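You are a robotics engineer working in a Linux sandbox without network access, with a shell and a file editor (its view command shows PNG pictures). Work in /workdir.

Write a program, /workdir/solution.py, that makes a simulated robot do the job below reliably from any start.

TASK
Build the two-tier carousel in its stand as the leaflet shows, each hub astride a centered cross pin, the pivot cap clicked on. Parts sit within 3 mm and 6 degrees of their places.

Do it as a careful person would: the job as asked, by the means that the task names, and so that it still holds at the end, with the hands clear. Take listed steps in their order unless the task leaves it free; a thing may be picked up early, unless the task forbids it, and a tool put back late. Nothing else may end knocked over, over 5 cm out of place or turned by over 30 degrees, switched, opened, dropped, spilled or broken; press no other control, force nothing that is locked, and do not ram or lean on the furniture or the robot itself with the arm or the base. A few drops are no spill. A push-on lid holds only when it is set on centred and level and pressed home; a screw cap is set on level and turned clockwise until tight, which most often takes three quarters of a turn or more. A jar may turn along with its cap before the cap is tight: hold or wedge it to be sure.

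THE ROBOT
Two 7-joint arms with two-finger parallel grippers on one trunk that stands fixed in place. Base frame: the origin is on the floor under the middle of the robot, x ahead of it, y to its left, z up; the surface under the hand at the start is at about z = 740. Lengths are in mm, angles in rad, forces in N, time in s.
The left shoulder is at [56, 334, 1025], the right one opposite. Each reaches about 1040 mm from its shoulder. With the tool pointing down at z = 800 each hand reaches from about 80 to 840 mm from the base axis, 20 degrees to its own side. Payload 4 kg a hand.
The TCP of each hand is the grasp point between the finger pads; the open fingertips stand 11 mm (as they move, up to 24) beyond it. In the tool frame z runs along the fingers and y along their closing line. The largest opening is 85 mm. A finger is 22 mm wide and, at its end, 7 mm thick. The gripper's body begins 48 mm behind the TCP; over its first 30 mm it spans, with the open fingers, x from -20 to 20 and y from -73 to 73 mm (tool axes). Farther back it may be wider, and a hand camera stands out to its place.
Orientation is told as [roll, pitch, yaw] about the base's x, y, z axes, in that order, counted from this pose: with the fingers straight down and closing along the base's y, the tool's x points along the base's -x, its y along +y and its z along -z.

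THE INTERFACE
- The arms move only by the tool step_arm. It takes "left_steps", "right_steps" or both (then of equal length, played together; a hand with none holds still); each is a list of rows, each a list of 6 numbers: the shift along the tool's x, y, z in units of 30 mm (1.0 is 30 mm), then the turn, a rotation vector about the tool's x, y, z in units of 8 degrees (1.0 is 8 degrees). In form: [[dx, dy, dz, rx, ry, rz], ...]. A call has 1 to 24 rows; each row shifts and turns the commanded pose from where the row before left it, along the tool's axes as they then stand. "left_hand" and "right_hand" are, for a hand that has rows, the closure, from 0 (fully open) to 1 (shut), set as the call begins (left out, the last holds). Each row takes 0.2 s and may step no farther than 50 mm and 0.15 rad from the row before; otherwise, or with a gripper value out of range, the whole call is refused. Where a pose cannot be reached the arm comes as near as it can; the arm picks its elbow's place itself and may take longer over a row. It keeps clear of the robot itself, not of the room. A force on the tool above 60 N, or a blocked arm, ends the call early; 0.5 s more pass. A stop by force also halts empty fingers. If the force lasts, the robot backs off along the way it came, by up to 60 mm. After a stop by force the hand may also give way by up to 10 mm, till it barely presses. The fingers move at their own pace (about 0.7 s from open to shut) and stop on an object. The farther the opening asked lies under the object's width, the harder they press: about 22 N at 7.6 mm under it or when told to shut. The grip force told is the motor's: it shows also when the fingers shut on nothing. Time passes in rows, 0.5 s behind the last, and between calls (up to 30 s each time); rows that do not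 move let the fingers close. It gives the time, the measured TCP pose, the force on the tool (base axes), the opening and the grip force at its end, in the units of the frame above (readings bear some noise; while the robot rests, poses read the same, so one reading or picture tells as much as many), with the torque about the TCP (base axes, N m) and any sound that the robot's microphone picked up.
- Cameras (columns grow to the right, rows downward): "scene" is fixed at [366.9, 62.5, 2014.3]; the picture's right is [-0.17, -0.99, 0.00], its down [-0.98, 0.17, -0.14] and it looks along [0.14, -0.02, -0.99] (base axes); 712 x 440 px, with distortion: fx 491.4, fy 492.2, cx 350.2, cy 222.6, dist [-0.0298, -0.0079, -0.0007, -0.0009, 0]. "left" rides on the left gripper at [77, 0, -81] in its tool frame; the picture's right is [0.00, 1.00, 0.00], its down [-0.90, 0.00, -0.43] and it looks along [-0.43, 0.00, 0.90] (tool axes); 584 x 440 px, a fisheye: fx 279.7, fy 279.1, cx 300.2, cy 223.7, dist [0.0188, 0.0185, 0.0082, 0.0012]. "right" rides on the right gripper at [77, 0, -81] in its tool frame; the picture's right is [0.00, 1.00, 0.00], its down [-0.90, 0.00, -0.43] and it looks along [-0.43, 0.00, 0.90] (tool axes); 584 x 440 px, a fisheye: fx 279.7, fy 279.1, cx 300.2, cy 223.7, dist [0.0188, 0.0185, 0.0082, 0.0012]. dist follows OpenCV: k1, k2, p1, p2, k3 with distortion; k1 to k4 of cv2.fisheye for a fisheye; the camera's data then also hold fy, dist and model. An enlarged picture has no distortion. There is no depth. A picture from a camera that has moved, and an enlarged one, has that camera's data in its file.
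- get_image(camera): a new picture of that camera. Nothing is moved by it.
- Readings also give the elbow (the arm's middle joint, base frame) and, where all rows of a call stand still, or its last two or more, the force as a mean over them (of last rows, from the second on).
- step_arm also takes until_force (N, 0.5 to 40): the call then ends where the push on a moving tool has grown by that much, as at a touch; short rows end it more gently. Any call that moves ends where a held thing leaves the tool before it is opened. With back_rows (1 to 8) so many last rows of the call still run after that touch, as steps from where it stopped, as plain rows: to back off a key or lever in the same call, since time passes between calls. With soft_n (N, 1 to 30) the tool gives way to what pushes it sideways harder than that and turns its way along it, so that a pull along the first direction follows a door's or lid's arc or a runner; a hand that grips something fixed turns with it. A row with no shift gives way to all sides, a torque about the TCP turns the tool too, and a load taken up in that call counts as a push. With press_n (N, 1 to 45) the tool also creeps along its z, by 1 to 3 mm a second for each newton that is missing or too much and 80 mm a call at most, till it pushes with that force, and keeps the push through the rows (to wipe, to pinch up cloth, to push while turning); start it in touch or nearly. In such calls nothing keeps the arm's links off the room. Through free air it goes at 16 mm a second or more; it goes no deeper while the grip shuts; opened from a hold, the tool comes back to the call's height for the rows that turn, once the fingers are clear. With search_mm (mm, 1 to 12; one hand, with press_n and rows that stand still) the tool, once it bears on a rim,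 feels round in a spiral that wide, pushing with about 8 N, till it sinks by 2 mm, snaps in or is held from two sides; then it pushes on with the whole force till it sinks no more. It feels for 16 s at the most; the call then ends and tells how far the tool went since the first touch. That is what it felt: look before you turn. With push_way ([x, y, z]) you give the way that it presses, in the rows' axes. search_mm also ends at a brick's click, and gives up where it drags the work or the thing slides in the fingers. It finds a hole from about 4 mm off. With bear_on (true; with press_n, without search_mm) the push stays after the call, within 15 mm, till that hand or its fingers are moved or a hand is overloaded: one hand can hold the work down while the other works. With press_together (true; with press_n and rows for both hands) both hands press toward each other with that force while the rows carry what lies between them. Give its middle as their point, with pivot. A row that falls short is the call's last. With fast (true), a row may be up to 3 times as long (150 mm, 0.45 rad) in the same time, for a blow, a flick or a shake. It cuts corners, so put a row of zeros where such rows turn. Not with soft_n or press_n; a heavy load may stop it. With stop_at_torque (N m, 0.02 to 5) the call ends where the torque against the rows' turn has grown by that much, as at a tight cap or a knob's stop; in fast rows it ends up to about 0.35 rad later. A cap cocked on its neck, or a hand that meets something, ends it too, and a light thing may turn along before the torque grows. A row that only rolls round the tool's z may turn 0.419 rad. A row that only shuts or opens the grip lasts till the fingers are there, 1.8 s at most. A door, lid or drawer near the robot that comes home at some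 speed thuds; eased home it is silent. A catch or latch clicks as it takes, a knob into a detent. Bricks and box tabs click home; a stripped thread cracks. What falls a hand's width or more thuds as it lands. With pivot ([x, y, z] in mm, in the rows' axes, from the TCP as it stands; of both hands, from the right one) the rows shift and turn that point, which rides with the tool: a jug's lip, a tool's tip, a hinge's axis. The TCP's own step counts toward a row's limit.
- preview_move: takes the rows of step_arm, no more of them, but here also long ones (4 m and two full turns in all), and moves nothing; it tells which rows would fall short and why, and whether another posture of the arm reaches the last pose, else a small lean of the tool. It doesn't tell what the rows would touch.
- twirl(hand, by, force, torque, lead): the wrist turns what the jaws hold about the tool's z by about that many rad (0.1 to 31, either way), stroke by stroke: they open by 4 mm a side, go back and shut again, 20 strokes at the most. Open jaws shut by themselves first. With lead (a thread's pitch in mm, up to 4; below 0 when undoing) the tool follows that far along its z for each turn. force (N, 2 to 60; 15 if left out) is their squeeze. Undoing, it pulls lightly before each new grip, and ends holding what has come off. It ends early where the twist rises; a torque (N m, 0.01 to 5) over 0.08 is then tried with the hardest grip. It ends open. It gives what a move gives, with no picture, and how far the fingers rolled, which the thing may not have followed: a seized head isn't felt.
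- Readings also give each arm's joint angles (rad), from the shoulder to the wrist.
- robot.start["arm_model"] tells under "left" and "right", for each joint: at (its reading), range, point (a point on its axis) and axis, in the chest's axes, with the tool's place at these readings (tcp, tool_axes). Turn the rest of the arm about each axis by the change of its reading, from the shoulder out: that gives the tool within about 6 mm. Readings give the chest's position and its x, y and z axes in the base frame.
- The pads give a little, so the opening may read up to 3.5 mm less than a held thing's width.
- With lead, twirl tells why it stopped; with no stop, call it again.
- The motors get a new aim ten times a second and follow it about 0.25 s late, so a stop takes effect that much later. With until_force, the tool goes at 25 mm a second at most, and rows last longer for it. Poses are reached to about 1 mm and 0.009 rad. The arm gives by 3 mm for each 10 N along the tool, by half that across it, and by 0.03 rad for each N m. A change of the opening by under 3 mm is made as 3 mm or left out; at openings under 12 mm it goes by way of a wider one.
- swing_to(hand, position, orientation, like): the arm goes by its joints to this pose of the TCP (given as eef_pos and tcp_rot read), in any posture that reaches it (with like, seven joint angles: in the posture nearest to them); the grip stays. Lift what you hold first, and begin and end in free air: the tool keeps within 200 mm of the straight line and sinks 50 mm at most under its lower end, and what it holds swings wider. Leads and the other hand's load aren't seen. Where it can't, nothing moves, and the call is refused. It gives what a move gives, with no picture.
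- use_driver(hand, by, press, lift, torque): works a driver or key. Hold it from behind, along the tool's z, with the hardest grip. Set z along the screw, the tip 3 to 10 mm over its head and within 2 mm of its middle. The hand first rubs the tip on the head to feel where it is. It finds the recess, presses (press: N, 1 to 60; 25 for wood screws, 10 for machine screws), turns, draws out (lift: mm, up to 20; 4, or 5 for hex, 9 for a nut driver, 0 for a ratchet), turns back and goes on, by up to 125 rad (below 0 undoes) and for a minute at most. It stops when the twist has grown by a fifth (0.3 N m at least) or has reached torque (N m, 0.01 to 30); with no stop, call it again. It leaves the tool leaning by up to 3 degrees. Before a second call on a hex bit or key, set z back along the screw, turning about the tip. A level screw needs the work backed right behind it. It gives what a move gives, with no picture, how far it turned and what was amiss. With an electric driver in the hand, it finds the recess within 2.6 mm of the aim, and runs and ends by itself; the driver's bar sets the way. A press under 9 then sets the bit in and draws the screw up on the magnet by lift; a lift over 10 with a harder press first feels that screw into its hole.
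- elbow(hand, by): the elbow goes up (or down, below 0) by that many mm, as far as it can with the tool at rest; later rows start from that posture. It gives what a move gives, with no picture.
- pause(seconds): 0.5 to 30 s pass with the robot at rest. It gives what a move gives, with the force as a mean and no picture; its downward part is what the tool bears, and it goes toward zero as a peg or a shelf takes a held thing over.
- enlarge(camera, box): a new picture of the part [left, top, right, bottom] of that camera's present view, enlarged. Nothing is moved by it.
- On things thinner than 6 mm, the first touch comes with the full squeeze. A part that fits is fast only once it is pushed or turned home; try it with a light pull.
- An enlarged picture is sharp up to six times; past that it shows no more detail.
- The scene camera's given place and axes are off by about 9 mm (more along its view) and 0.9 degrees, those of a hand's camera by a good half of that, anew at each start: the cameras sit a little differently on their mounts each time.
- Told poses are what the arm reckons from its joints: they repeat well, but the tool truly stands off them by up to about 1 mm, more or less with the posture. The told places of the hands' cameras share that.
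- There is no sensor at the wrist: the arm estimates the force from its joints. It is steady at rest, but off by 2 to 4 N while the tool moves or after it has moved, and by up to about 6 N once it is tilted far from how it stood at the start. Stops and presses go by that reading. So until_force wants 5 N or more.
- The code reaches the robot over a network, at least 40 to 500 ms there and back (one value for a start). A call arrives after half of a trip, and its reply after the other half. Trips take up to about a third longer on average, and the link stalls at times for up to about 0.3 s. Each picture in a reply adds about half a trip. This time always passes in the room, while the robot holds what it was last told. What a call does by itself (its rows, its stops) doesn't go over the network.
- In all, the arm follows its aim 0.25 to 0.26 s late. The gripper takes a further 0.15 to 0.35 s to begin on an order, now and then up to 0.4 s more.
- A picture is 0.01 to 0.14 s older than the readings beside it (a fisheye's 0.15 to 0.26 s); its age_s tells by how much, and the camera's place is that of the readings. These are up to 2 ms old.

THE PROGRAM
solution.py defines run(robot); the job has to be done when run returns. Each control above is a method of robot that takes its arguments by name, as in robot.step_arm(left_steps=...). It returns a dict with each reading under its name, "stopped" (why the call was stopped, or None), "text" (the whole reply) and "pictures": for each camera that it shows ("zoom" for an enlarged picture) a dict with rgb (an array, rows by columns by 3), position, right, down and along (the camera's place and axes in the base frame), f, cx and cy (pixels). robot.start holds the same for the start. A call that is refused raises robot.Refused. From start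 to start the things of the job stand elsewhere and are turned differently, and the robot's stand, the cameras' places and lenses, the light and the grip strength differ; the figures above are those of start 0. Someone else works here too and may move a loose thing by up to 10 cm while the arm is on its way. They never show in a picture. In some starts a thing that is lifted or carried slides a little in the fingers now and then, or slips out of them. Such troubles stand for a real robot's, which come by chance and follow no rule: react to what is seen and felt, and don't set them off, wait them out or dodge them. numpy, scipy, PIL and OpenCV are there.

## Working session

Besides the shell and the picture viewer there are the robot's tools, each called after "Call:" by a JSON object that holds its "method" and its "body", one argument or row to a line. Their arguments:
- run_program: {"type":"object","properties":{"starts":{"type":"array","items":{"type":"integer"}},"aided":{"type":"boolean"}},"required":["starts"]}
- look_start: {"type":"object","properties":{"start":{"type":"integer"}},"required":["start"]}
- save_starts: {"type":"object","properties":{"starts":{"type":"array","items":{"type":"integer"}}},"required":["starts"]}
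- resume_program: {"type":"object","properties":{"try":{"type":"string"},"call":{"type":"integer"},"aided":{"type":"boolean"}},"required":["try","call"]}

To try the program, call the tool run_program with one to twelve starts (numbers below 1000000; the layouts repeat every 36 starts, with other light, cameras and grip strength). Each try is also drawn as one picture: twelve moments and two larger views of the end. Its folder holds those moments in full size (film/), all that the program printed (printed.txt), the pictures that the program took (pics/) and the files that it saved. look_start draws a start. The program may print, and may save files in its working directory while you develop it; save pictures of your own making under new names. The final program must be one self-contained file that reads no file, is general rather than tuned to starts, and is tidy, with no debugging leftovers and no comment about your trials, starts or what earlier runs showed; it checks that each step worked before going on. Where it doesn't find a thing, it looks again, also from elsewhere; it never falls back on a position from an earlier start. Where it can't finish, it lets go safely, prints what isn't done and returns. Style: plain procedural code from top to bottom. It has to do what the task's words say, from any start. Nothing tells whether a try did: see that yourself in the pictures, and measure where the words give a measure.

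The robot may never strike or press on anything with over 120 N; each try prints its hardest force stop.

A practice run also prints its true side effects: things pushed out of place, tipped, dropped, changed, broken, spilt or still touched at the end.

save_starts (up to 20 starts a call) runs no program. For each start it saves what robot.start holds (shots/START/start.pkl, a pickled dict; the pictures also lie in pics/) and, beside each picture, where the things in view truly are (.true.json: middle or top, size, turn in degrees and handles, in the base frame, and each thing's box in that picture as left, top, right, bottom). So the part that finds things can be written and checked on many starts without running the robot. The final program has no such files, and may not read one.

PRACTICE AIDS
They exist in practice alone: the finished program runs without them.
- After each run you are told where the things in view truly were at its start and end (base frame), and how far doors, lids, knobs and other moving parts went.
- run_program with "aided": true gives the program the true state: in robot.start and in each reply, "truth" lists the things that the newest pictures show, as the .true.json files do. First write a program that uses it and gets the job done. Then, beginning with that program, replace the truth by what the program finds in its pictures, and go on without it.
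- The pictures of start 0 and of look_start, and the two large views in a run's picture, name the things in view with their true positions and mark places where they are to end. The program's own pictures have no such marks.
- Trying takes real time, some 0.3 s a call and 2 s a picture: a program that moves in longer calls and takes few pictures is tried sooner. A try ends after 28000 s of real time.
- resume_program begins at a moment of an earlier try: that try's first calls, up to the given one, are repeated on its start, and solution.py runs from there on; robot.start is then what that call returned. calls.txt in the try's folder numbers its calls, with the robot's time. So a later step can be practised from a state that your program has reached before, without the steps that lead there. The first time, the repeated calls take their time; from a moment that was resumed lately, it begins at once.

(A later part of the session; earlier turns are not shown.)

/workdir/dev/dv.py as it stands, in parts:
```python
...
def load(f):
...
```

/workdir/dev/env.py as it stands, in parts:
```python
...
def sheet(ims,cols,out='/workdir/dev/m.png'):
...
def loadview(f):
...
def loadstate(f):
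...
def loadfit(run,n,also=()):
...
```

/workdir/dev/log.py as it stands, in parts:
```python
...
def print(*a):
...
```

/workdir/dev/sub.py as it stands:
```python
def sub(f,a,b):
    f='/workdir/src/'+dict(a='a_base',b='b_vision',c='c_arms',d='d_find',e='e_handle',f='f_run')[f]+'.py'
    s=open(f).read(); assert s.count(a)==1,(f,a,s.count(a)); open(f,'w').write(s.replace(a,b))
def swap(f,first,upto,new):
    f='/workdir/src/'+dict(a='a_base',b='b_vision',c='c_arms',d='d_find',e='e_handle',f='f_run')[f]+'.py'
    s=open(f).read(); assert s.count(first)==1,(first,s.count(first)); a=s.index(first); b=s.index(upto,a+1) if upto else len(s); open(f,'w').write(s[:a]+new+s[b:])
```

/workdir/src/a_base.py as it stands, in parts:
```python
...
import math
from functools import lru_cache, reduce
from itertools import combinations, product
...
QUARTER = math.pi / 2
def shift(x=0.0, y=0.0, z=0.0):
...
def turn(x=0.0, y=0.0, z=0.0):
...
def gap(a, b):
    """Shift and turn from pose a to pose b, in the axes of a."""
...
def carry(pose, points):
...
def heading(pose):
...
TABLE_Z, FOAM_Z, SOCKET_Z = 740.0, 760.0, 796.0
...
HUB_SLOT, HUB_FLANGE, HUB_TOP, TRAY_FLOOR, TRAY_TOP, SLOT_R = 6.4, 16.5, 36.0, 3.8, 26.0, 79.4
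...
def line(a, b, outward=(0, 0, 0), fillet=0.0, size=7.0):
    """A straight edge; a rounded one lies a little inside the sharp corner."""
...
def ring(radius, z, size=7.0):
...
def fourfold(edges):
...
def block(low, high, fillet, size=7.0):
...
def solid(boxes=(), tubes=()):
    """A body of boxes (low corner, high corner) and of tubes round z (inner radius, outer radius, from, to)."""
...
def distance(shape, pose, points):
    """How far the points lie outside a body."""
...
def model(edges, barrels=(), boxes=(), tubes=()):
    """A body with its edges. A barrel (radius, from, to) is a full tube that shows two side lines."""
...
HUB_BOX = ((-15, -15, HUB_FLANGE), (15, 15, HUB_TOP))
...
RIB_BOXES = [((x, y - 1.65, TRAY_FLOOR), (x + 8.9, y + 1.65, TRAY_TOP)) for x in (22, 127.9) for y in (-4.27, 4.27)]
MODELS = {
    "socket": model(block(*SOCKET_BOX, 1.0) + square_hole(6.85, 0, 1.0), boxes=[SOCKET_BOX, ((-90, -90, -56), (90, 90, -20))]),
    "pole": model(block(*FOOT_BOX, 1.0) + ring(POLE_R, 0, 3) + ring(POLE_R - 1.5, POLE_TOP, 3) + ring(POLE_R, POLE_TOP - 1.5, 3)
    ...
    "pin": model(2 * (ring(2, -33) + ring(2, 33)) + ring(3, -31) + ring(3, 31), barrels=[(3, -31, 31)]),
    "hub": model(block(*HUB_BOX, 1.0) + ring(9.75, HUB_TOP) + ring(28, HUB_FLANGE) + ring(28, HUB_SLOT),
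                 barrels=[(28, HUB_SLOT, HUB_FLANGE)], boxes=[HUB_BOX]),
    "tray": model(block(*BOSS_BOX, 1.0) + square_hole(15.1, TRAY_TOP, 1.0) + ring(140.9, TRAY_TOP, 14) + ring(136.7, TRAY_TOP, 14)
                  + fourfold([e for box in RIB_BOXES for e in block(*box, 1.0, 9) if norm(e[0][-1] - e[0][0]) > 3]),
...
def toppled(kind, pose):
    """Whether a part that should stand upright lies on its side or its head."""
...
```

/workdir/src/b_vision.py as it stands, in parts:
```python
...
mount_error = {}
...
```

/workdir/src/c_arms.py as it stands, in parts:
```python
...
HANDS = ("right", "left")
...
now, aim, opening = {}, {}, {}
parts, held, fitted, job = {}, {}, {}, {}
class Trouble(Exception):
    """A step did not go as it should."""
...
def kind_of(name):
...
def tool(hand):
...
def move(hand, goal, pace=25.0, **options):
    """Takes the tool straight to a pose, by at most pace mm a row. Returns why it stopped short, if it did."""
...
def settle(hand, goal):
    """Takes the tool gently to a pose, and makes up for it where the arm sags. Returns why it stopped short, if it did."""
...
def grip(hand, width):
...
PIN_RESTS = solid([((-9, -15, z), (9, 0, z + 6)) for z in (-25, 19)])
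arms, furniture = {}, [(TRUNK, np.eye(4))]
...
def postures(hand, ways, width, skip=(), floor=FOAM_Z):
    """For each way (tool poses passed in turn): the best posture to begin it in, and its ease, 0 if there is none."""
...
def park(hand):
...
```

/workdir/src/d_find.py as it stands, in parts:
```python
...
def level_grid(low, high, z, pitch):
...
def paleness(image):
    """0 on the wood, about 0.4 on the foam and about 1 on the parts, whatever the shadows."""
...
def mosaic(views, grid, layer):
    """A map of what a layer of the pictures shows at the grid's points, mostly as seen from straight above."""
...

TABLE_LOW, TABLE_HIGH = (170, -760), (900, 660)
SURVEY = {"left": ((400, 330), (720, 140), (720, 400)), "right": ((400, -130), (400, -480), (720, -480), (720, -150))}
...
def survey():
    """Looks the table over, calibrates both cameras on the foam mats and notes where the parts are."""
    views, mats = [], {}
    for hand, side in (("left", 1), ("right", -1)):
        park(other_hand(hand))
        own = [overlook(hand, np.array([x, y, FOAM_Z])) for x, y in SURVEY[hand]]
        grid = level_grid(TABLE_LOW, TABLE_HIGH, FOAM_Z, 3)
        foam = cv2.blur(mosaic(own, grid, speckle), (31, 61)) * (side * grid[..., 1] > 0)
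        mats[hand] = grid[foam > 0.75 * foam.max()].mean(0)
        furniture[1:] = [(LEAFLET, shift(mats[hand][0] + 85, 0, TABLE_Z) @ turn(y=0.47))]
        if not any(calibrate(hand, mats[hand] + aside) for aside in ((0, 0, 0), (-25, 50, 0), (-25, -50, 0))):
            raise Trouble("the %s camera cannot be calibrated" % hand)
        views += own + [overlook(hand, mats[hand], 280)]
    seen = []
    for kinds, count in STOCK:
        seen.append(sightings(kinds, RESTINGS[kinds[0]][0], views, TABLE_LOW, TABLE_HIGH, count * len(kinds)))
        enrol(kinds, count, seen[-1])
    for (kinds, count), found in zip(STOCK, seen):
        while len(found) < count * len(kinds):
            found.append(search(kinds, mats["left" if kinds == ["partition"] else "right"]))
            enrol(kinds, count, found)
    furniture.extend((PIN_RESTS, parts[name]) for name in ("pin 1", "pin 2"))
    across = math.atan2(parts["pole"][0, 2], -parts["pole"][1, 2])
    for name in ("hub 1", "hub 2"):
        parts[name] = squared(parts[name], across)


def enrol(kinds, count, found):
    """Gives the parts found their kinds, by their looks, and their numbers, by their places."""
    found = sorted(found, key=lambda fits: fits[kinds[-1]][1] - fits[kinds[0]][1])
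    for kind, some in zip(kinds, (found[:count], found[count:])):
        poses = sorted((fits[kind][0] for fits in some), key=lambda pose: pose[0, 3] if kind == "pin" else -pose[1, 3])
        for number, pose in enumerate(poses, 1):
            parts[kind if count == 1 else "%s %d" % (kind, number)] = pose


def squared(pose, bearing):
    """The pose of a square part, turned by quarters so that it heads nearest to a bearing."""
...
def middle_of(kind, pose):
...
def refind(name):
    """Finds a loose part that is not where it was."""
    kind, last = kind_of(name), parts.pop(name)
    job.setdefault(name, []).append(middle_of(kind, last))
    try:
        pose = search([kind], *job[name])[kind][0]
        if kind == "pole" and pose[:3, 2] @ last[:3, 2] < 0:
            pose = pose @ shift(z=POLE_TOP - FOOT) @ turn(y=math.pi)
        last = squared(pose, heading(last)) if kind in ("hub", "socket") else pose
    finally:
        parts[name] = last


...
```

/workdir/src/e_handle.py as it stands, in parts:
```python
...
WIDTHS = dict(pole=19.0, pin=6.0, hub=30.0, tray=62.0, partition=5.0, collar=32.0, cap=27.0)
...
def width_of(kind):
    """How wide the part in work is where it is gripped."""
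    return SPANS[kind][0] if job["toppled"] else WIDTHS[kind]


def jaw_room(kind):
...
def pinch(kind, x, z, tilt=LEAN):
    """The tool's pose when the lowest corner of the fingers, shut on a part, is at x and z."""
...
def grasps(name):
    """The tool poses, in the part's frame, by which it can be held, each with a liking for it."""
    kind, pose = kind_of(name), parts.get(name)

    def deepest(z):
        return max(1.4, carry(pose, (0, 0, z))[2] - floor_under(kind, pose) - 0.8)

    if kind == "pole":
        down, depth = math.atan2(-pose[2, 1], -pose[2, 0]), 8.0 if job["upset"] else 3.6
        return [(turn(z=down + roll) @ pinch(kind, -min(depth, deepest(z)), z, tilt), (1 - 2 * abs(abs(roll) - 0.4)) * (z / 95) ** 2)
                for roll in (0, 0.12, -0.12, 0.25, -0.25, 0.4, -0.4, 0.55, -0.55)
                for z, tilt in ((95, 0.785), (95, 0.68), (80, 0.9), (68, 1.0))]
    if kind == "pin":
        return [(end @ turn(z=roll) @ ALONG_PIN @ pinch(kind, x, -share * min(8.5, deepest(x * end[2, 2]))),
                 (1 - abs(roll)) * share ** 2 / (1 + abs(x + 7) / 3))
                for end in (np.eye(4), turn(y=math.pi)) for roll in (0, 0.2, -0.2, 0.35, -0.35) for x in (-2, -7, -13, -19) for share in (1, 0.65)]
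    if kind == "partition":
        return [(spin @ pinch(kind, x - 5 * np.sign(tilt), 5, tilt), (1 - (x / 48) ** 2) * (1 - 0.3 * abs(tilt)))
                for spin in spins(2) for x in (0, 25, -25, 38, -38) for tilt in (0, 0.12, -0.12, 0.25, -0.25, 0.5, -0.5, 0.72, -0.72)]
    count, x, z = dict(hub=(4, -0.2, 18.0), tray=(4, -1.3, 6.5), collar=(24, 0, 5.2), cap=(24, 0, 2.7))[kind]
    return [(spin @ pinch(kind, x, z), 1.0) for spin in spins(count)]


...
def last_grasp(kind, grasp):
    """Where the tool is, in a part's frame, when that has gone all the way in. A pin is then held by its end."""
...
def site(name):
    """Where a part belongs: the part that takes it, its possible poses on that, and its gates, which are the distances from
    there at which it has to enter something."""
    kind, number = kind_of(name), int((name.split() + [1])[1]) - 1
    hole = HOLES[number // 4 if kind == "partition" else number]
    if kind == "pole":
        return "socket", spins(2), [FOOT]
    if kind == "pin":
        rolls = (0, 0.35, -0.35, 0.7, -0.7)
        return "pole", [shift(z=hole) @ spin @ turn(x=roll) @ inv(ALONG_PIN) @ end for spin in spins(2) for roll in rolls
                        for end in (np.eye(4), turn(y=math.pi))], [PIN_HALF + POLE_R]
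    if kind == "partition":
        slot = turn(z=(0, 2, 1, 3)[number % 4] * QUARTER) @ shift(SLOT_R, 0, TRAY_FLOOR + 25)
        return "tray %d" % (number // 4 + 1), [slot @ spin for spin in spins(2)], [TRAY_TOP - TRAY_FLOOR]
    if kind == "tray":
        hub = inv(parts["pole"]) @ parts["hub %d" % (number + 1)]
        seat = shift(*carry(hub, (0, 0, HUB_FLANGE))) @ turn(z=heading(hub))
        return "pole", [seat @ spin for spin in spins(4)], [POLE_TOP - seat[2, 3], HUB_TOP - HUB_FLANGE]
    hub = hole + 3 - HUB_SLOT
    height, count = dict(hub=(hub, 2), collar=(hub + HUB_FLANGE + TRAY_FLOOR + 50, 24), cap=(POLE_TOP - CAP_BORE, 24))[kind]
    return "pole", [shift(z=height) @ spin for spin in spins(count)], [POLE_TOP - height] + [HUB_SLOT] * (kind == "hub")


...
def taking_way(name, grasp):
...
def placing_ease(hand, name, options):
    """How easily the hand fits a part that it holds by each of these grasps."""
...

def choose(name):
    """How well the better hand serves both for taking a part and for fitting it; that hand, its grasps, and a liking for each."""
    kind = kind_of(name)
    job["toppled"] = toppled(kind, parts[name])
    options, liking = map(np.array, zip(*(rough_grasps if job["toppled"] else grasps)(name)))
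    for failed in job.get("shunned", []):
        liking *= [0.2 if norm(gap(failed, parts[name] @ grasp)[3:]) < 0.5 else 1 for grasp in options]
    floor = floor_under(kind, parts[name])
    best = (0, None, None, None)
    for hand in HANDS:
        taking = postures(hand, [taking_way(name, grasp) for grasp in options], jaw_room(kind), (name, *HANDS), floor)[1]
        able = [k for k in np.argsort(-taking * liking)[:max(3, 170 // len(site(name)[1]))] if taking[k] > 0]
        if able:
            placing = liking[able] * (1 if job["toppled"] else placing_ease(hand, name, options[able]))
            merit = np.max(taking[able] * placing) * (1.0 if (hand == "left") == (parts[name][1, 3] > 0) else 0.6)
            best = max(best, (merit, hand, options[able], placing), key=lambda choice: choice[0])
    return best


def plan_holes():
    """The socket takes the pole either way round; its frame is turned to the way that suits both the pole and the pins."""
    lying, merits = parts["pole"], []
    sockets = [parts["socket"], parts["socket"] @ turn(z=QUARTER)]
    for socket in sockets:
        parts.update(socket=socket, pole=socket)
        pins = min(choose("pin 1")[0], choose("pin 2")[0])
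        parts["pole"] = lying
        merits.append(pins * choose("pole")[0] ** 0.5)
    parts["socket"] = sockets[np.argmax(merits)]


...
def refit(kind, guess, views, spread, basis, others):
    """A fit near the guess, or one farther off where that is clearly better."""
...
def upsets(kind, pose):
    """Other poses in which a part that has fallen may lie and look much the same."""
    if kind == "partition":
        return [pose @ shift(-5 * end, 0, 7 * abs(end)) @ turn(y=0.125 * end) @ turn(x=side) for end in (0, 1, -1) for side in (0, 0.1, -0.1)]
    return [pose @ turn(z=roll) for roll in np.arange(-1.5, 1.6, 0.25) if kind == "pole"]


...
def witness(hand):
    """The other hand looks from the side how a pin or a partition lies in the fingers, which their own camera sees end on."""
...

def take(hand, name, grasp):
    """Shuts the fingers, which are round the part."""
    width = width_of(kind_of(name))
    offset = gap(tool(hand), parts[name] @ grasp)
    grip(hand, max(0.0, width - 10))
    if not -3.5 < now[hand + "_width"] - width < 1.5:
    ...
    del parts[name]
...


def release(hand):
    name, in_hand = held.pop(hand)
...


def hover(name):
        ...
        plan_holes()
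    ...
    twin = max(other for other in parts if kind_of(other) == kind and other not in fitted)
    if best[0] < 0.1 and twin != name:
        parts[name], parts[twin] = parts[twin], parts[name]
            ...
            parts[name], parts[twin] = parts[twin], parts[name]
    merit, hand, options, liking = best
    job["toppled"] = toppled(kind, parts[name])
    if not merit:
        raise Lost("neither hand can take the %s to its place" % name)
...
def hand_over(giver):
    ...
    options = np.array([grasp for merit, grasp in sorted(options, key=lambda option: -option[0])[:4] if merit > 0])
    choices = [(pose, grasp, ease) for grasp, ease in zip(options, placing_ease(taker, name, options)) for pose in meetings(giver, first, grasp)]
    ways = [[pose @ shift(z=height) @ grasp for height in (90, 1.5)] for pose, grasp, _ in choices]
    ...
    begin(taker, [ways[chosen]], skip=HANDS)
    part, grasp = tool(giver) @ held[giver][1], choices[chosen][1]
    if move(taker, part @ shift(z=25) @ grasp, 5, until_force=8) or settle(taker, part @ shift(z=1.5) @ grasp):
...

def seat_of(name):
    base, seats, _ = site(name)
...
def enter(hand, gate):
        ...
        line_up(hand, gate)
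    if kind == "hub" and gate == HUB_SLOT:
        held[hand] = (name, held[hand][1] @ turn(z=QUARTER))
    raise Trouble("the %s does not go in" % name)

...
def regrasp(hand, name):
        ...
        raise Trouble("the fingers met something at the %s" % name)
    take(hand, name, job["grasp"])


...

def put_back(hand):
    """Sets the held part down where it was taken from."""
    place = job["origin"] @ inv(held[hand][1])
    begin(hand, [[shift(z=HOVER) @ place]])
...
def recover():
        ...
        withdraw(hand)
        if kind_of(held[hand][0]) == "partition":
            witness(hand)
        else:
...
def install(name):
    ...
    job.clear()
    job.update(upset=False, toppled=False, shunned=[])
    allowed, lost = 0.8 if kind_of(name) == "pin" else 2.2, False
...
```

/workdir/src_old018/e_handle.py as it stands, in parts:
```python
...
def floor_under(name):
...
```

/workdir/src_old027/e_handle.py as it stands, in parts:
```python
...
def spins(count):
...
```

View /workdir/dev/m.png

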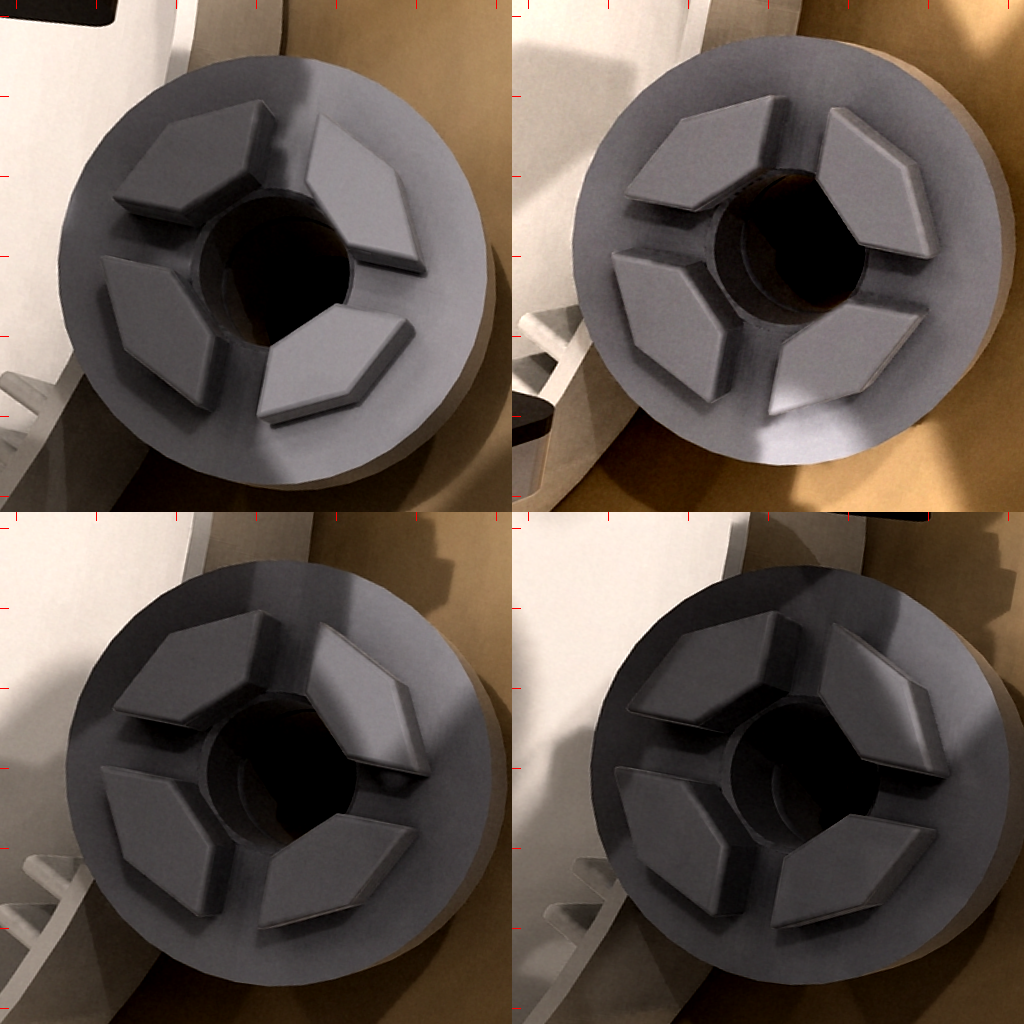

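```bash
cd /workdir && rm -rf runs/018_* runs/019_* runs/020_* 018_start* 019_start* 020_start* 2>/dev/null; cp -r src src_old031 && python3 - <<'E'
exec(open('/workdir/dev/sub.py').read())
sub('a','''MODELS = {
''','''LUG = [(10.5, 3.5, 0), (19.8, 3.5, 0), (14.6, 14.6, 0), (3.5, 19.8, 0), (3.5, 10.5, 0)]
MODELS = {
''')
sub('a','''    "hub": model(block(*HUB_BOX, 1.0) + ring(9.75, HUB_TOP) + ring(28, HUB_FLANGE) + ring(28, HUB_SLOT),
''','''    "hub": model(block(*HUB_BOX, 1.0) + ring(9.75, HUB_TOP) + ring(28, HUB_FLANGE) + ring(28, HUB_SLOT)
                 + fourfold([e for k in range(5) for e in line(LUG[k - 1], LUG[k], (0, 0, -1))]),
''')
sub('d','''    across = math.atan2(parts["pole"][0, 2], -parts["pole"][1, 2])
    for name in ("hub 1", "hub 2"):
        parts[name] = squared(parts[name], across)
''','')
sub('d','''if kind in ("hub", "socket") else pose''','''if kind == "socket" else pose''')
sub('e','dict(hub=(hub, 2),','dict(hub=(hub, 4),')
sub('e','''    if kind == "hub" and gate == HUB_SLOT:
        held[hand] = (name, held[hand][1] @ turn(z=QUARTER))
''','')
sub('e','kind, pose = kind_of(name), parts.get(name)','kind, pose = kind_of(name), parts.get(name, np.eye(4))')
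sub('e','''    return [(spin @ pinch(kind, x, z), 1.0) for spin in spins(count)]
''','''    return [(spin @ pinch(kind, x - 4.5 * toppled(kind, pose), z), math.exp(-16 * (pose @ spin)[2, 1] ** 2)) for spin in spins(count)]
''')
swap('e','def choose(name):','def plan_holes','''def choose(name):
    """How well the better hand serves both for taking a part and for fitting it.

    Also tells that hand, its grasps, a liking for each, and whether they are rough ones.
    """
    kind, best = kind_of(name), (0, None, None, None, False)
    floor = floor_under(kind, parts[name])
    for hand, rough in product(HANDS, {False, toppled(kind, parts[name])}):
        job["rough"] = rough
        options, liking = map(np.array, zip(*(rough_grasps if rough else grasps)(name)))
        for failed in job.get("shunned", []):
            liking *= [0.2 if norm(gap(failed, parts[name] @ grasp)[3:]) < 0.5 else 1 for grasp in options]
        taking = postures(hand, [taking_way(name, grasp) for grasp in options], jaw_room(kind), (name, *HANDS), floor)[1]
        able = [k for k in np.argsort(-taking * liking)[:max(3, 170 // len(site(name)[1]))] if taking[k] > 0]
        if able:
            placing = liking[able] * (0.5 if rough else placing_ease(hand, name, options[able]))
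            merit = np.max(taking[able] * placing) * (1.0 if (hand == "left") == (parts[name][1, 3] > 0) else 0.6)
            best = max(best, (merit, hand, options[able], placing, rough), key=lambda choice: choice[0])
    return best


''')
sub('e','''    if best[0] < 0.1 and twin != name:''','''    if best[0] < 0.1 and twin != name and not best[-1]:''')
sub('e','''    merit, hand, options, liking = best
    job["toppled"] = toppled(kind, parts[name])
''','''    merit, hand, options, liking, job["rough"] = best
''')
sub('e','''    return [pose @ turn(z=roll) for roll in np.arange(-1.5, 1.6, 0.25) if kind == "pole"]
''','''    if kind in ("pole", "pin"):
        return [pose @ turn(z=roll) for roll in np.arange(-1.5, 1.6, 0.25) if kind == "pole"]
    middle = shift(*middle_of(kind, pose))
    return [shift(z=8) @ middle @ spin @ turn(x=0.35) @ inv(middle @ spin) @ pose for spin in spins(6)]
''')
swap('e','''    part, grasp = tool(giver) @ held[giver][1], choices[chosen][1]''','def seat_of','''    part, grasp, wide = tool(giver) @ held[giver][1], choices[chosen][1], jaw_room(kind)
    try:
        if move(taker, part @ shift(z=25) @ grasp, 5, until_force=8) or settle(taker, part @ shift(z=1.5) @ grasp):
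            raise Trouble("the hands do not meet at the %s" % name)
        take(taker, name, part, grasp, WIDTHS[kind])
    except Trouble:
        grip(taker, room)
        move(taker, ways[chosen][0], 5, until_force=10)
        park(taker)
        raise
    del held[giver]
    job.update(hand=taker, grasp=last_grasp(kind, grasp), rough=False, origin=shift(*job["origin"][:2, 3], floor_under(kind, job["origin"])))
    grip(giver, wide)
    move(giver, aim[giver] @ shift(z=-70), 5, until_force=10)
    park(giver)


''')
swap('e','def take(hand, name, grasp):','def release','''def take(hand, name, pose, grasp, width):
    """Shuts the fingers, which are round the part."""
    offset = gap(tool(hand), pose @ grasp)
    grip(hand, max(0.0, width - 10))
    if not -3.5 < now[hand + "_width"] - width < 1.5:
        raise Trouble("the fingers missed the %s" % name)
    opening[hand] = round(now[hand + "_width"])
    held[hand] = (name, shift(offset[0], 0, offset[2]) @ inv(grasp))
    parts.pop(name, None)
    fitted.pop(name, None)


''')
sub('e','        take(hand, name, grasp)\n','        take(hand, name, parts[name], grasp, width_of(kind))\n')
sub('e','    take(hand, name, job["grasp"])\n','    take(hand, name, parts[name], job["grasp"], WIDTHS[kind_of(name)])\n')
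sub('e','''    choices = [(pose, grasp, ease) for grasp, ease in zip(options, placing_ease''','''    if not len(options):
        raise Trouble("the other hand has no room at the %s" % name)
    choices = [(pose, grasp, ease) for grasp, ease in zip(options, placing_ease''')
sub('e','''        else:
            put_back(hand)
    if job.pop''','''        else:
            with suppress(NoWay):
                put_back(hand)
    if job.pop''')
sub('e','''        if kind_of(held[hand][0]) == "partition":
            witness(hand)''','''        if kind_of(held[hand][0]) == "partition" and not job["rough"]:
            witness(hand)''')
sub('a','from functools','from contextlib import suppress\nfrom functools')
import re
s=open('/workdir/src/e_handle.py').read().replace('job["toppled"]','job["rough"]').replace('toppled=False','rough=False'); open('/workdir/src/e_handle.py','w').write(s)
s=open('/workdir/dev/r_top.py').read().replace('job["toppled"]','job["rough"]').replace('toppled=False','rough=False'); open('/workdir/dev/r_top.py','w').write(s)
E
grep -n "toppled" src/*.py | cut -c1-170
cat > dev/t_lug2.py <<'E'
exec(open('/workdir/dev/env.py').read())
for n in (21,22,23,24,25,26,27,28):
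    f=loadfit('031_start36',n)
    for yaw in (0,0.2) if n in (25,27) else (0,):
        p,s=refit(f['kind'],f['guess']@turn(z=yaw),f['views'],f['spread'],f['basis'],f['others'])
        print(n,yaw,round(f['support'],2),round(s,2),gap(f['pose'],p)*[1,1,1,57,57,57])
E
python3 dev/t_lug2.py
```

```text
src/a_base.py:190:def toppled(kind, pose):
src/a_base.py:200:    level = lowest(kind, pose) + 10 if toppled(kind, pose) else focus(kind, pose)[0][2]
src/d_find.py:249:    return np.mean(sample(unexplained(view), project(view, around)[0]) < 0.7) > (0.7 if toppled(kind, pose) else 0.4)
src/e_handle.py:45:    return [(spin @ pinch(kind, x - 4.5 * toppled(kind, pose), z), math.exp(-16 * (pose @ spin)[2, 1] ** 2)) for spin in spins(count)]
src/e_handle.py:49:    """The same for a toppled part. It is held from below or by one end, so that the other hand has room for the proper grasp."""
src/e_handle.py:130:    for hand, rough in product(HANDS, {False, toppled(kind, parts[name])}):
src/e_handle.py:356:    """Passes a part that was picked up toppled to the other hand, which takes it by a proper grasp."""
21 0 0.66 0.66 [ 0.  0.  0. -0. -0.  0.]
22 0 0.63 0.63 [ 0.  0.  0. -0. -0.  0.]
23 0 0.8 0.8 [ 0.  0.  0. -0. -0. -0.]
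24 0 0.74 0.61 [-0.07  0.    0.19  0.35  0.3  11.21]
25 0 0.79 0.7 [ 0.04 -0.    0.32  0.06 -0.43 11.22]
25 0.2 0.79 0.69 [ 0.05 -0.01  0.27  0.03 -0.41 11.31]
26 0 0.8 0.52 [ 0.01  0.   -0.01 -0.   -0.   -0.01]
27 0 0.82 0.52 [ 0.01  0.01 -0.01  0.   -0.   -0.01]
27 0.2 0.82 0.61 [ 0.03  0.01  0.1   0.01 -0.03 11.42]
28 0 0.66 0.43 [-0.    0.01  0.1   0.03 -0.12 -0.  ]
```

```bash
cd /workdir && cat > dev/t_mat.py <<'E'
exec(open('/workdir/dev/env.py').read())
ims=[]
for run in ('027_start50','027_start51','027_start52','026_start39','026_start42','025_start43'):
    s=pickle.load(open(f'/workdir/runs/{run}/s_survey.pkl','rb')); mount_error.update(s['mount_error'])
    vs=[loadview(f) for f in sorted(glob.glob(f'/workdir/runs/{run}/v0*.pkl')) if int(f[-8:-4])<=s['n']]
    big=[v for v in vs if v['tool'][2,3]>990 and v['f']<500]
    print(run,len(vs),len(big),[round(v['f']) for v in big])
    grid=level_grid(TABLE_LOW,TABLE_HIGH,FOAM_Z,3)
    m=mosaic(big,grid,speckle); p=mosaic(big,grid,lambda v:paleness(v['image']))
    ims.append(np.dstack([np.clip(np.hstack([m*300,p*200]),0,255).astype(np.uint8)]*3))
sheet(ims,3)
E
python3 dev/t_mat.py
```

```text
027_start50 36 9 [334, 334, 334, 334, 334, 334, 334, 334, 334]
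027_start51 36 9 [334, 334, 334, 334, 334, 334, 334, 334, 334]
027_start52 36 9 [334, 334, 334, 334, 334, 334, 334, 334, 334]
026_start39 36 9 [334, 334, 334, 334, 334, 334, 334, 334, 334]
026_start42 36 9 [334, 334, 334, 334, 334, 334, 334, 334, 334]
025_start43 36 9 [334, 334, 334, 334, 334, 334, 334, 334, 334]
```

View /workdir/dev/m.png

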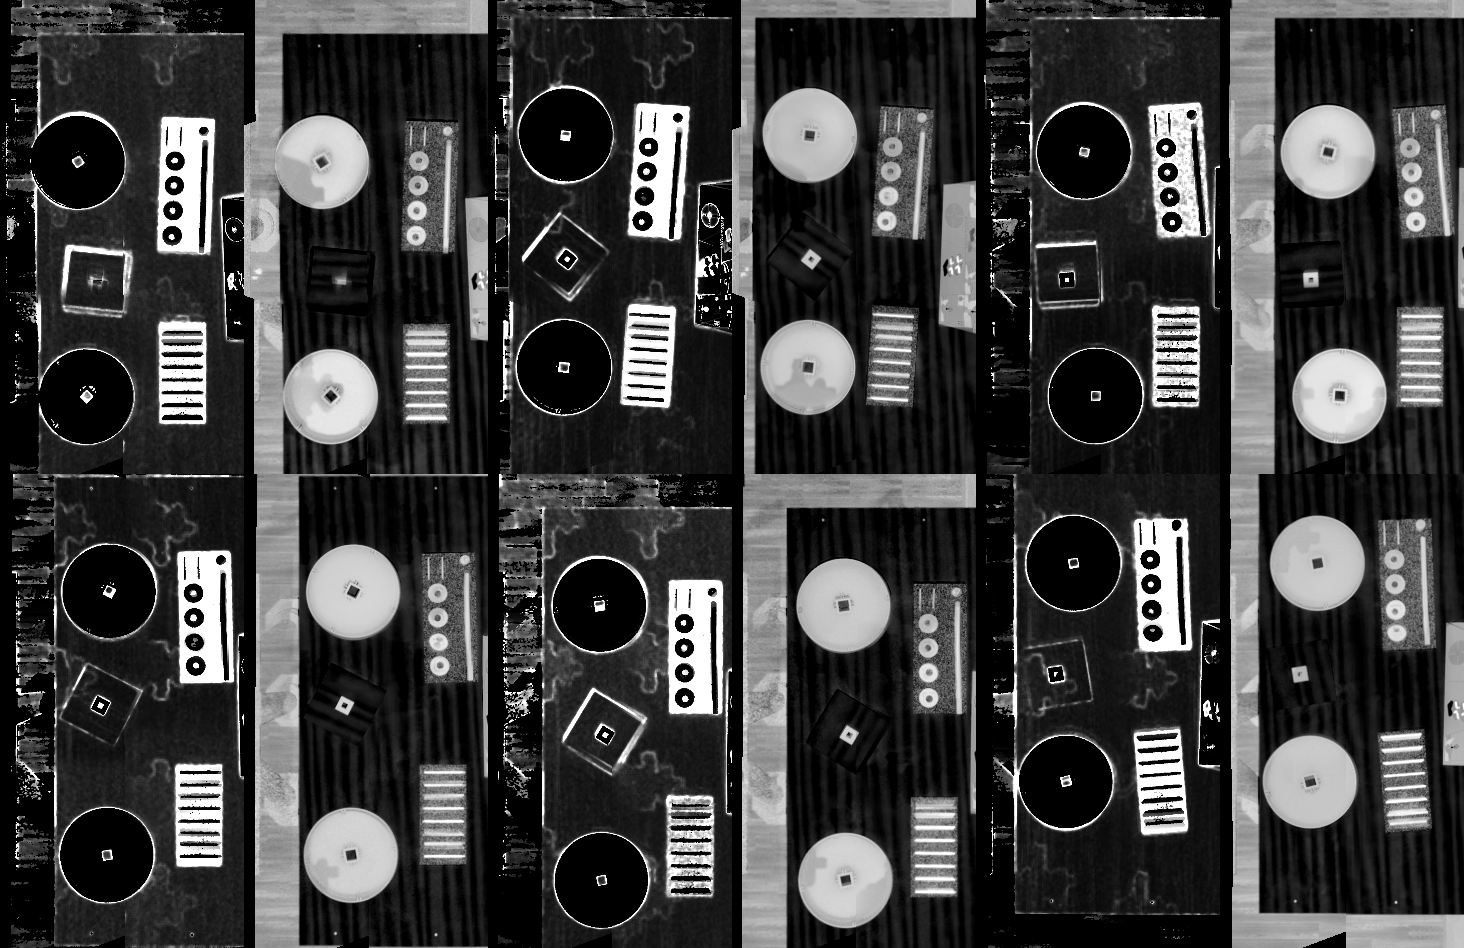

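```bash
cd /workdir && python3 - <<'E'
exec(open('/workdir/dev/sub.py').read())
sub('d','''TABLE_LOW, TABLE_HIGH =''','''def mat_body(views, spot):
    """The shape and the pose of the foam mat round a spot."""
    grid = level_grid(spot - (130, 250, 0), spot + (130, 250, 0), FOAM_Z, 3)
    speckled = mosaic(views, grid, speckle) > 0.4
    patches = cv2.connectedComponents(np.uint8(cv2.blur(np.float32(speckled), (15, 15)) > 0.3))[1]
    mat = speckled & (patches == np.bincount(patches[patches > 0]).argmax())
    middle, size, angle = cv2.minAreaRect(np.float32(grid[mat][:, :2]))
    x, y = np.array(size) / 2 - 2
    return solid([((-x, -y, TABLE_Z), (x, y, FOAM_Z))]), shift(*middle) @ turn(z=math.radians(angle))


TABLE_LOW, TABLE_HIGH =''')
E
cat > dev/t_mat.py <<'E'
exec(open('/workdir/dev/env.py').read())
for run in sorted(glob.glob('/workdir/runs/0*/s_survey.pkl')):
    s=pickle.load(open(run,'rb')); mount_error.update(s['mount_error']); run=run.split('/')[-2]
    vs=[loadview(f) for f in sorted(glob.glob(f'/workdir/runs/{run}/v0*.pkl')) if int(f[-8:-4])<=s['n']]
    big=[v for v in vs if v['tool'][2,3]>990 and v['f']<500]
    out=[]
    for hand,side in (("left",1),("right",-1)):
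        own=[v for v in big if v['hand']==hand][:len(SURVEY[hand])]
        grid = level_grid(TABLE_LOW, TABLE_HIGH, FOAM_Z, 3)
        foam = cv2.blur(mosaic(own, grid, speckle), (31, 61)) * (side * grid[..., 1] > 0)
        spot=grid[foam > 0.75 * foam.max()].mean(0)
        b,p=mat_body(big,spot); out.append((np.sort(2*np.array(b['boxes'][0][1][:2])).round(),p[:2,3].round(),round((math.degrees(heading(p))+45)%90-45,1)))
    print(run,*out)
E
python3 dev/t_mat.py
```

```text
025_start36 (array([140., 299.]), array([766., 353.]), -0.7) (array([161., 397.]), array([ 774., -272.]), 3.4)
025_start38 (array([146., 305.]), array([616., 212.]), 0.0) (array([201., 445.]), array([ 638., -376.]), -5.4)
025_start41 (array([140., 314.]), array([714., 301.]), 0.0) (array([179., 411.]), array([ 729., -302.]), -0.8)
025_start43 (array([141., 314.]), array([722., 161.]), -4.6) (array([165., 407.]), array([ 726., -434.]), -1.9)
025_start46 (array([141., 305.]), array([772., 257.]), -5.2) (array([158., 392.]), array([ 774., -341.]), 0.0)
025_start48 (array([137., 320.]), array([717., 347.]), 0.0) (array([162., 404.]), array([ 727., -231.]), 0.8)
026_start37 (array([141., 306.]), array([716., 213.]), 1.4) (array([164., 404.]), array([ 725., -396.]), 0.0)
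026_start39 (array([137., 305.]), array([765., 261.]), 0.0) (array([175., 394.]), array([ 790., -332.]), -1.8)
026_start40 (array([137., 302.]), array([765., 260.]), 0.0) (array([163., 406.]), array([ 777., -373.]), 2.6)
026_start42 (array([137., 302.]), array([774., 354.]), 0.0) (array([179., 401.]), array([ 798., -241.]), 0.0)
026_start44 (array([147., 308.]), array([618., 165.]), -1.8) (array([169., 398.]), array([ 608., -463.]), -1.5)
026_start45 (array([150., 316.]), array([621., 156.]), -2.1) (array([167., 398.]), array([ 622., -468.]), 0.0)
026_start47 (array([141., 309.]), array([730., 259.]), -7.1) (array([179., 415.]), array([ 735., -351.]), -4.6)
026_start49 (array([137., 302.]), array([764., 307.]), 0.0) (array([162., 397.]), array([ 757., -310.]), 6.5)
027_start37 (array([141., 307.]), array([716., 213.]), 1.5) (array([167., 392.]), array([ 723., -390.]), 0.0)
027_start40 (array([140., 305.]), array([763., 260.]), 0.0) (array([172., 409.]), array([ 775., -374.]), 4.1)
027_start44 (array([147., 308.]), array([618., 166.]), -1.7) (array([168., 397.]), array([ 608., -464.]), -1.7)
027_start50 (array([140., 320.]), array([714., 349.]), 0.0) (array([161., 408.]), array([ 726., -204.]), 2.2)
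027_start51 (array([147., 304.]), array([650., 305.]), 3.9) (array([162., 403.]), array([ 681., -246.]), 3.3)
027_start52 (array([140., 302.]), array([768., 307.]), 0.0) (array([172., 404.]), array([ 778., -248.]), -6.0)
027_start53 (array([143., 305.]), array([664., 214.]), 0.0) (array([167., 400.]), array([ 669., -335.]), -3.7)
027_start54 (array([137., 308.]), array([713., 163.]), 0.0) (array([161., 395.]), array([ 718., -459.]), 0.0)
027_start55 (array([146., 323.]), array([617., 347.]), 0.0) (array([178., 406.]), array([ 622., -211.]), 3.0)
031_start36 (array([140., 302.]), array([765., 354.]), 0.0) (array([161., 398.]), array([ 774., -272.]), 3.6)
031_start38 (array([146., 302.]), array([615., 212.]), 0.0) (array([196., 455.]), array([ 626., -371.]), -10.3)
031_start41 (array([140., 317.]), array([713., 301.]), 0.0) (array([176., 404.]), array([ 732., -298.]), 0.0)
```

```bash
cd /workdir && python3 - <<'E'
exec(open('/workdir/dev/sub.py').read())
swap('d','def mat_body(views, spot):','TABLE_LOW, TABLE_HIGH =','''def mat_body(views, spot, x, y):
    """The shape and the pose of the foam mat, of these half widths, that lies round a spot."""
    grid = level_grid(spot - (130, 250, 0), spot + (130, 250, 0), FOAM_Z, 3)
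    speckled, shape = np.minimum(mosaic(views, grid, speckle), 0.6), solid([((-x, -y, TABLE_Z), (x, y, FOAM_Z + 0.01))])
    poses = [shift(*spot[:2]) @ turn(z=angle) for angle in np.arange(-0.2, 0.2, 0.01)]
    scores = np.array([cv2.filter2D(speckled, -1, np.float32(distance(shape, pose, grid) < 0)) / np.sum(distance(shape, pose, grid) < 0) for pose in poses])
    best, row, column = np.unravel_index(scores.argmax(), scores.shape)
    return shape, shift(*grid[row, column] - spot) @ poses[best]


''')
E
cat > dev/t_mat.py <<'E'
exec(open('/workdir/dev/env.py').read())
ims=[]
for run in sorted(glob.glob('/workdir/runs/0*/s_survey.pkl'))[::2][:12]:
    s=pickle.load(open(run,'rb')); mount_error.update(s['mount_error']); run=run.split('/')[-2]
    vs=[loadview(f) for f in sorted(glob.glob(f'/workdir/runs/{run}/v0*.pkl')) if int(f[-8:-4])<=s['n']]
    big=[v for v in vs if v['tool'][2,3]>990 and v['f']<500]
    out=[]
    G=level_grid((500,-700),(900,560),FOAM_Z,1.5)
    im=np.dstack([np.clip(mosaic(big,G,lambda v:paleness(v['image']))*200,0,255).astype(np.uint8)]*3)
    for hand,side,half in (("left",1,(65,150)),("right",-1,(77,195))):
        own=[v for v in big if v['hand']==hand][:len(SURVEY[hand])]
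        grid = level_grid(TABLE_LOW, TABLE_HIGH, FOAM_Z, 3)
        foam = cv2.blur(mosaic(own, grid, speckle), (31, 61)) * (side * grid[..., 1] > 0)
        spot=grid[foam > 0.75 * foam.max()].mean(0)
        t=time.time();b,p=mat_body(big,spot,*half); out.append((p[:2,3].round(),round(math.degrees(heading(p)),1),round(time.time()-t,1)))
        c=(carry(p,[(half[0]*a,half[1]*b,0) for a,b in ((1,1),(1,-1),(-1,-1),(-1,1))])[:,:2]-(500,-700))/1.5
        cv2.polylines(im,[np.int32(c.round())],True,(0,0,255),1)
    print(run,*out); ims.append(im)
sheet(ims,6)
E
python3 dev/t_mat.py
```

```text
025_start36 (array([762., 355.]), 0.0, 0.3) (array([ 775., -276.]), 2.3, 0.4)
025_start41 (array([717., 307.]), 1.1, 0.3) (array([ 724., -302.]), 0.0, 0.4)
025_start46 (array([767., 258.]), -5.2, 0.4) (array([ 774., -344.]), -0.6, 0.4)
026_start37 (array([721., 211.]), 1.1, 0.4) (array([ 725., -393.]), 1.1, 0.4)
026_start40 (array([760., 260.]), -0.6, 0.4) (array([ 776., -371.]), 3.4, 0.3)
026_start44 (array([625., 169.]), 1.1, 0.4) (array([ 609., -459.]), -1.1, 0.4)
026_start47 (array([727., 261.]), -8.0, 0.4) (array([ 735., -350.]), -1.1, 0.4)
027_start37 (array([712., 212.]), -0.6, 0.4) (array([ 724., -393.]), 1.1, 0.4)
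027_start44 (array([626., 170.]), -0.6, 0.4) (array([ 611., -462.]), -1.1, 0.4)
027_start51 (array([657., 306.]), 3.4, 0.4) (array([ 681., -253.]), 4.0, 0.4)
027_start53 (array([672., 209.]), 1.1, 0.4) (array([ 669., -332.]), -4.6, 0.4)
027_start55 (array([623., 331.]), 0.6, 0.4) (array([ 631., -218.]), 1.7, 0.4)
```

View /workdir/dev/m.png

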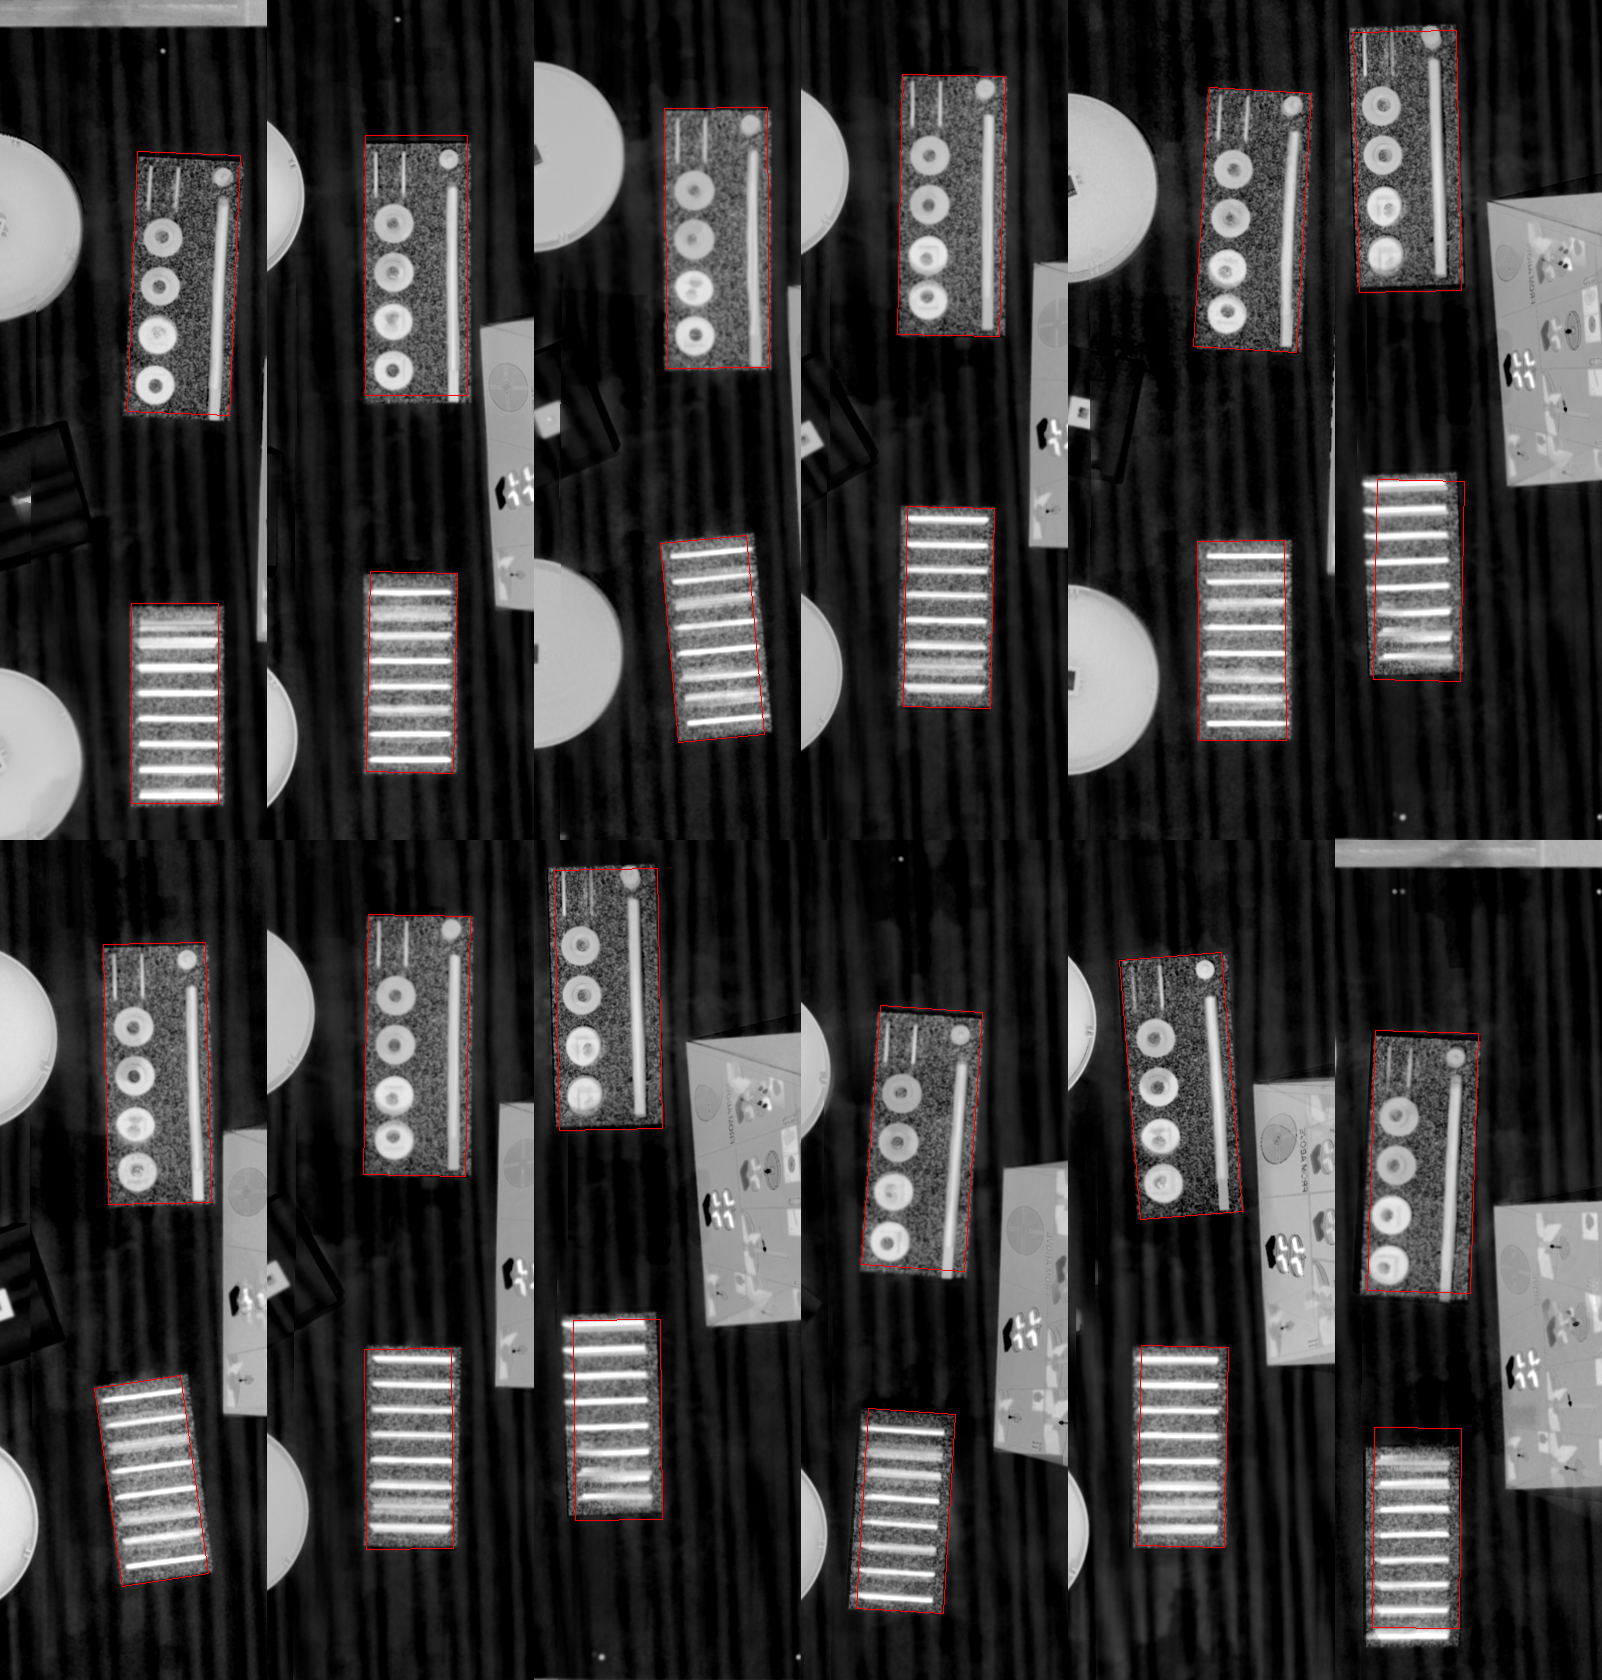

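```bash
cd /workdir && python3 - <<'E'
exec(open('/workdir/dev/sub.py').read())
swap('d','def mat_body(views, spot, x, y):','TABLE_LOW, TABLE_HIGH =','')
sub('d','''def enrol(kinds, count, found):''','''def mat_under(*kinds):
    """The shape and the pose of the foam mat, which reaches a little beyond the parts that are laid out on it."""
    points = np.vstack([carry(pose, MODELS[kind_of(name)]["skin"]) for name, pose in parts.items() if kind_of(name) in kinds])
    middle, size, angle = cv2.minAreaRect(np.float32(points[:, :2]))
    x, y = np.array(size) / 2 + 10
    return solid([((-x, -y, TABLE_Z), (x, y, FOAM_Z))]), shift(*middle) @ turn(z=math.radians(angle))


def enrol(kinds, count, found):''')
sub('d','''    furniture.extend((PIN_RESTS, parts[name]) for name in ("pin 1", "pin 2"))
''','''    furniture.extend((PIN_RESTS, parts[name]) for name in ("pin 1", "pin 2"))
    furniture.extend([mat_under("partition"), mat_under("pole", "pin", "hub", "cap")])
''')
E
cat > dev/t_mat.py <<'E'
exec(open('/workdir/dev/env.py').read())
ims=[]
for run in sorted(glob.glob('/workdir/runs/0*/s_survey.pkl'))[::2][:12]:
    s=pickle.load(open(run,'rb')); loadstate(run); run=run.split('/')[-2]
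    vs=[loadview(f) for f in sorted(glob.glob(f'/workdir/runs/{run}/v0*.pkl')) if int(f[-8:-4])<=s['n']]
    big=[v for v in vs if v['tool'][2,3]>990 and v['f']<500]
    out=[]
    G=level_grid((500,-700),(900,560),FOAM_Z,2)
    im=np.dstack([np.clip(mosaic(big,G,lambda v:paleness(v['image']))*200,0,255).astype(np.uint8)]*3)
    for b,p in (mat_under("partition"), mat_under("pole", "pin", "hub", "cap")):
        half=b['boxes'][0][1]; out.append(np.round(half))
        c=(carry(p,[(half[0]*a,half[1]*b,0) for a,b in ((1,1),(1,-1),(-1,-1),(-1,1))])[:,:2]-(500,-700))/2
        cv2.polylines(im,[np.int32(c.round())],True,(0,0,255),1)
    ims.append(im)
print(out)
sheet(ims,6)
E
python3 dev/t_mat.py
```

```text
[array([139.,  67., 760.]), array([ 71., 197., 760.])]
```

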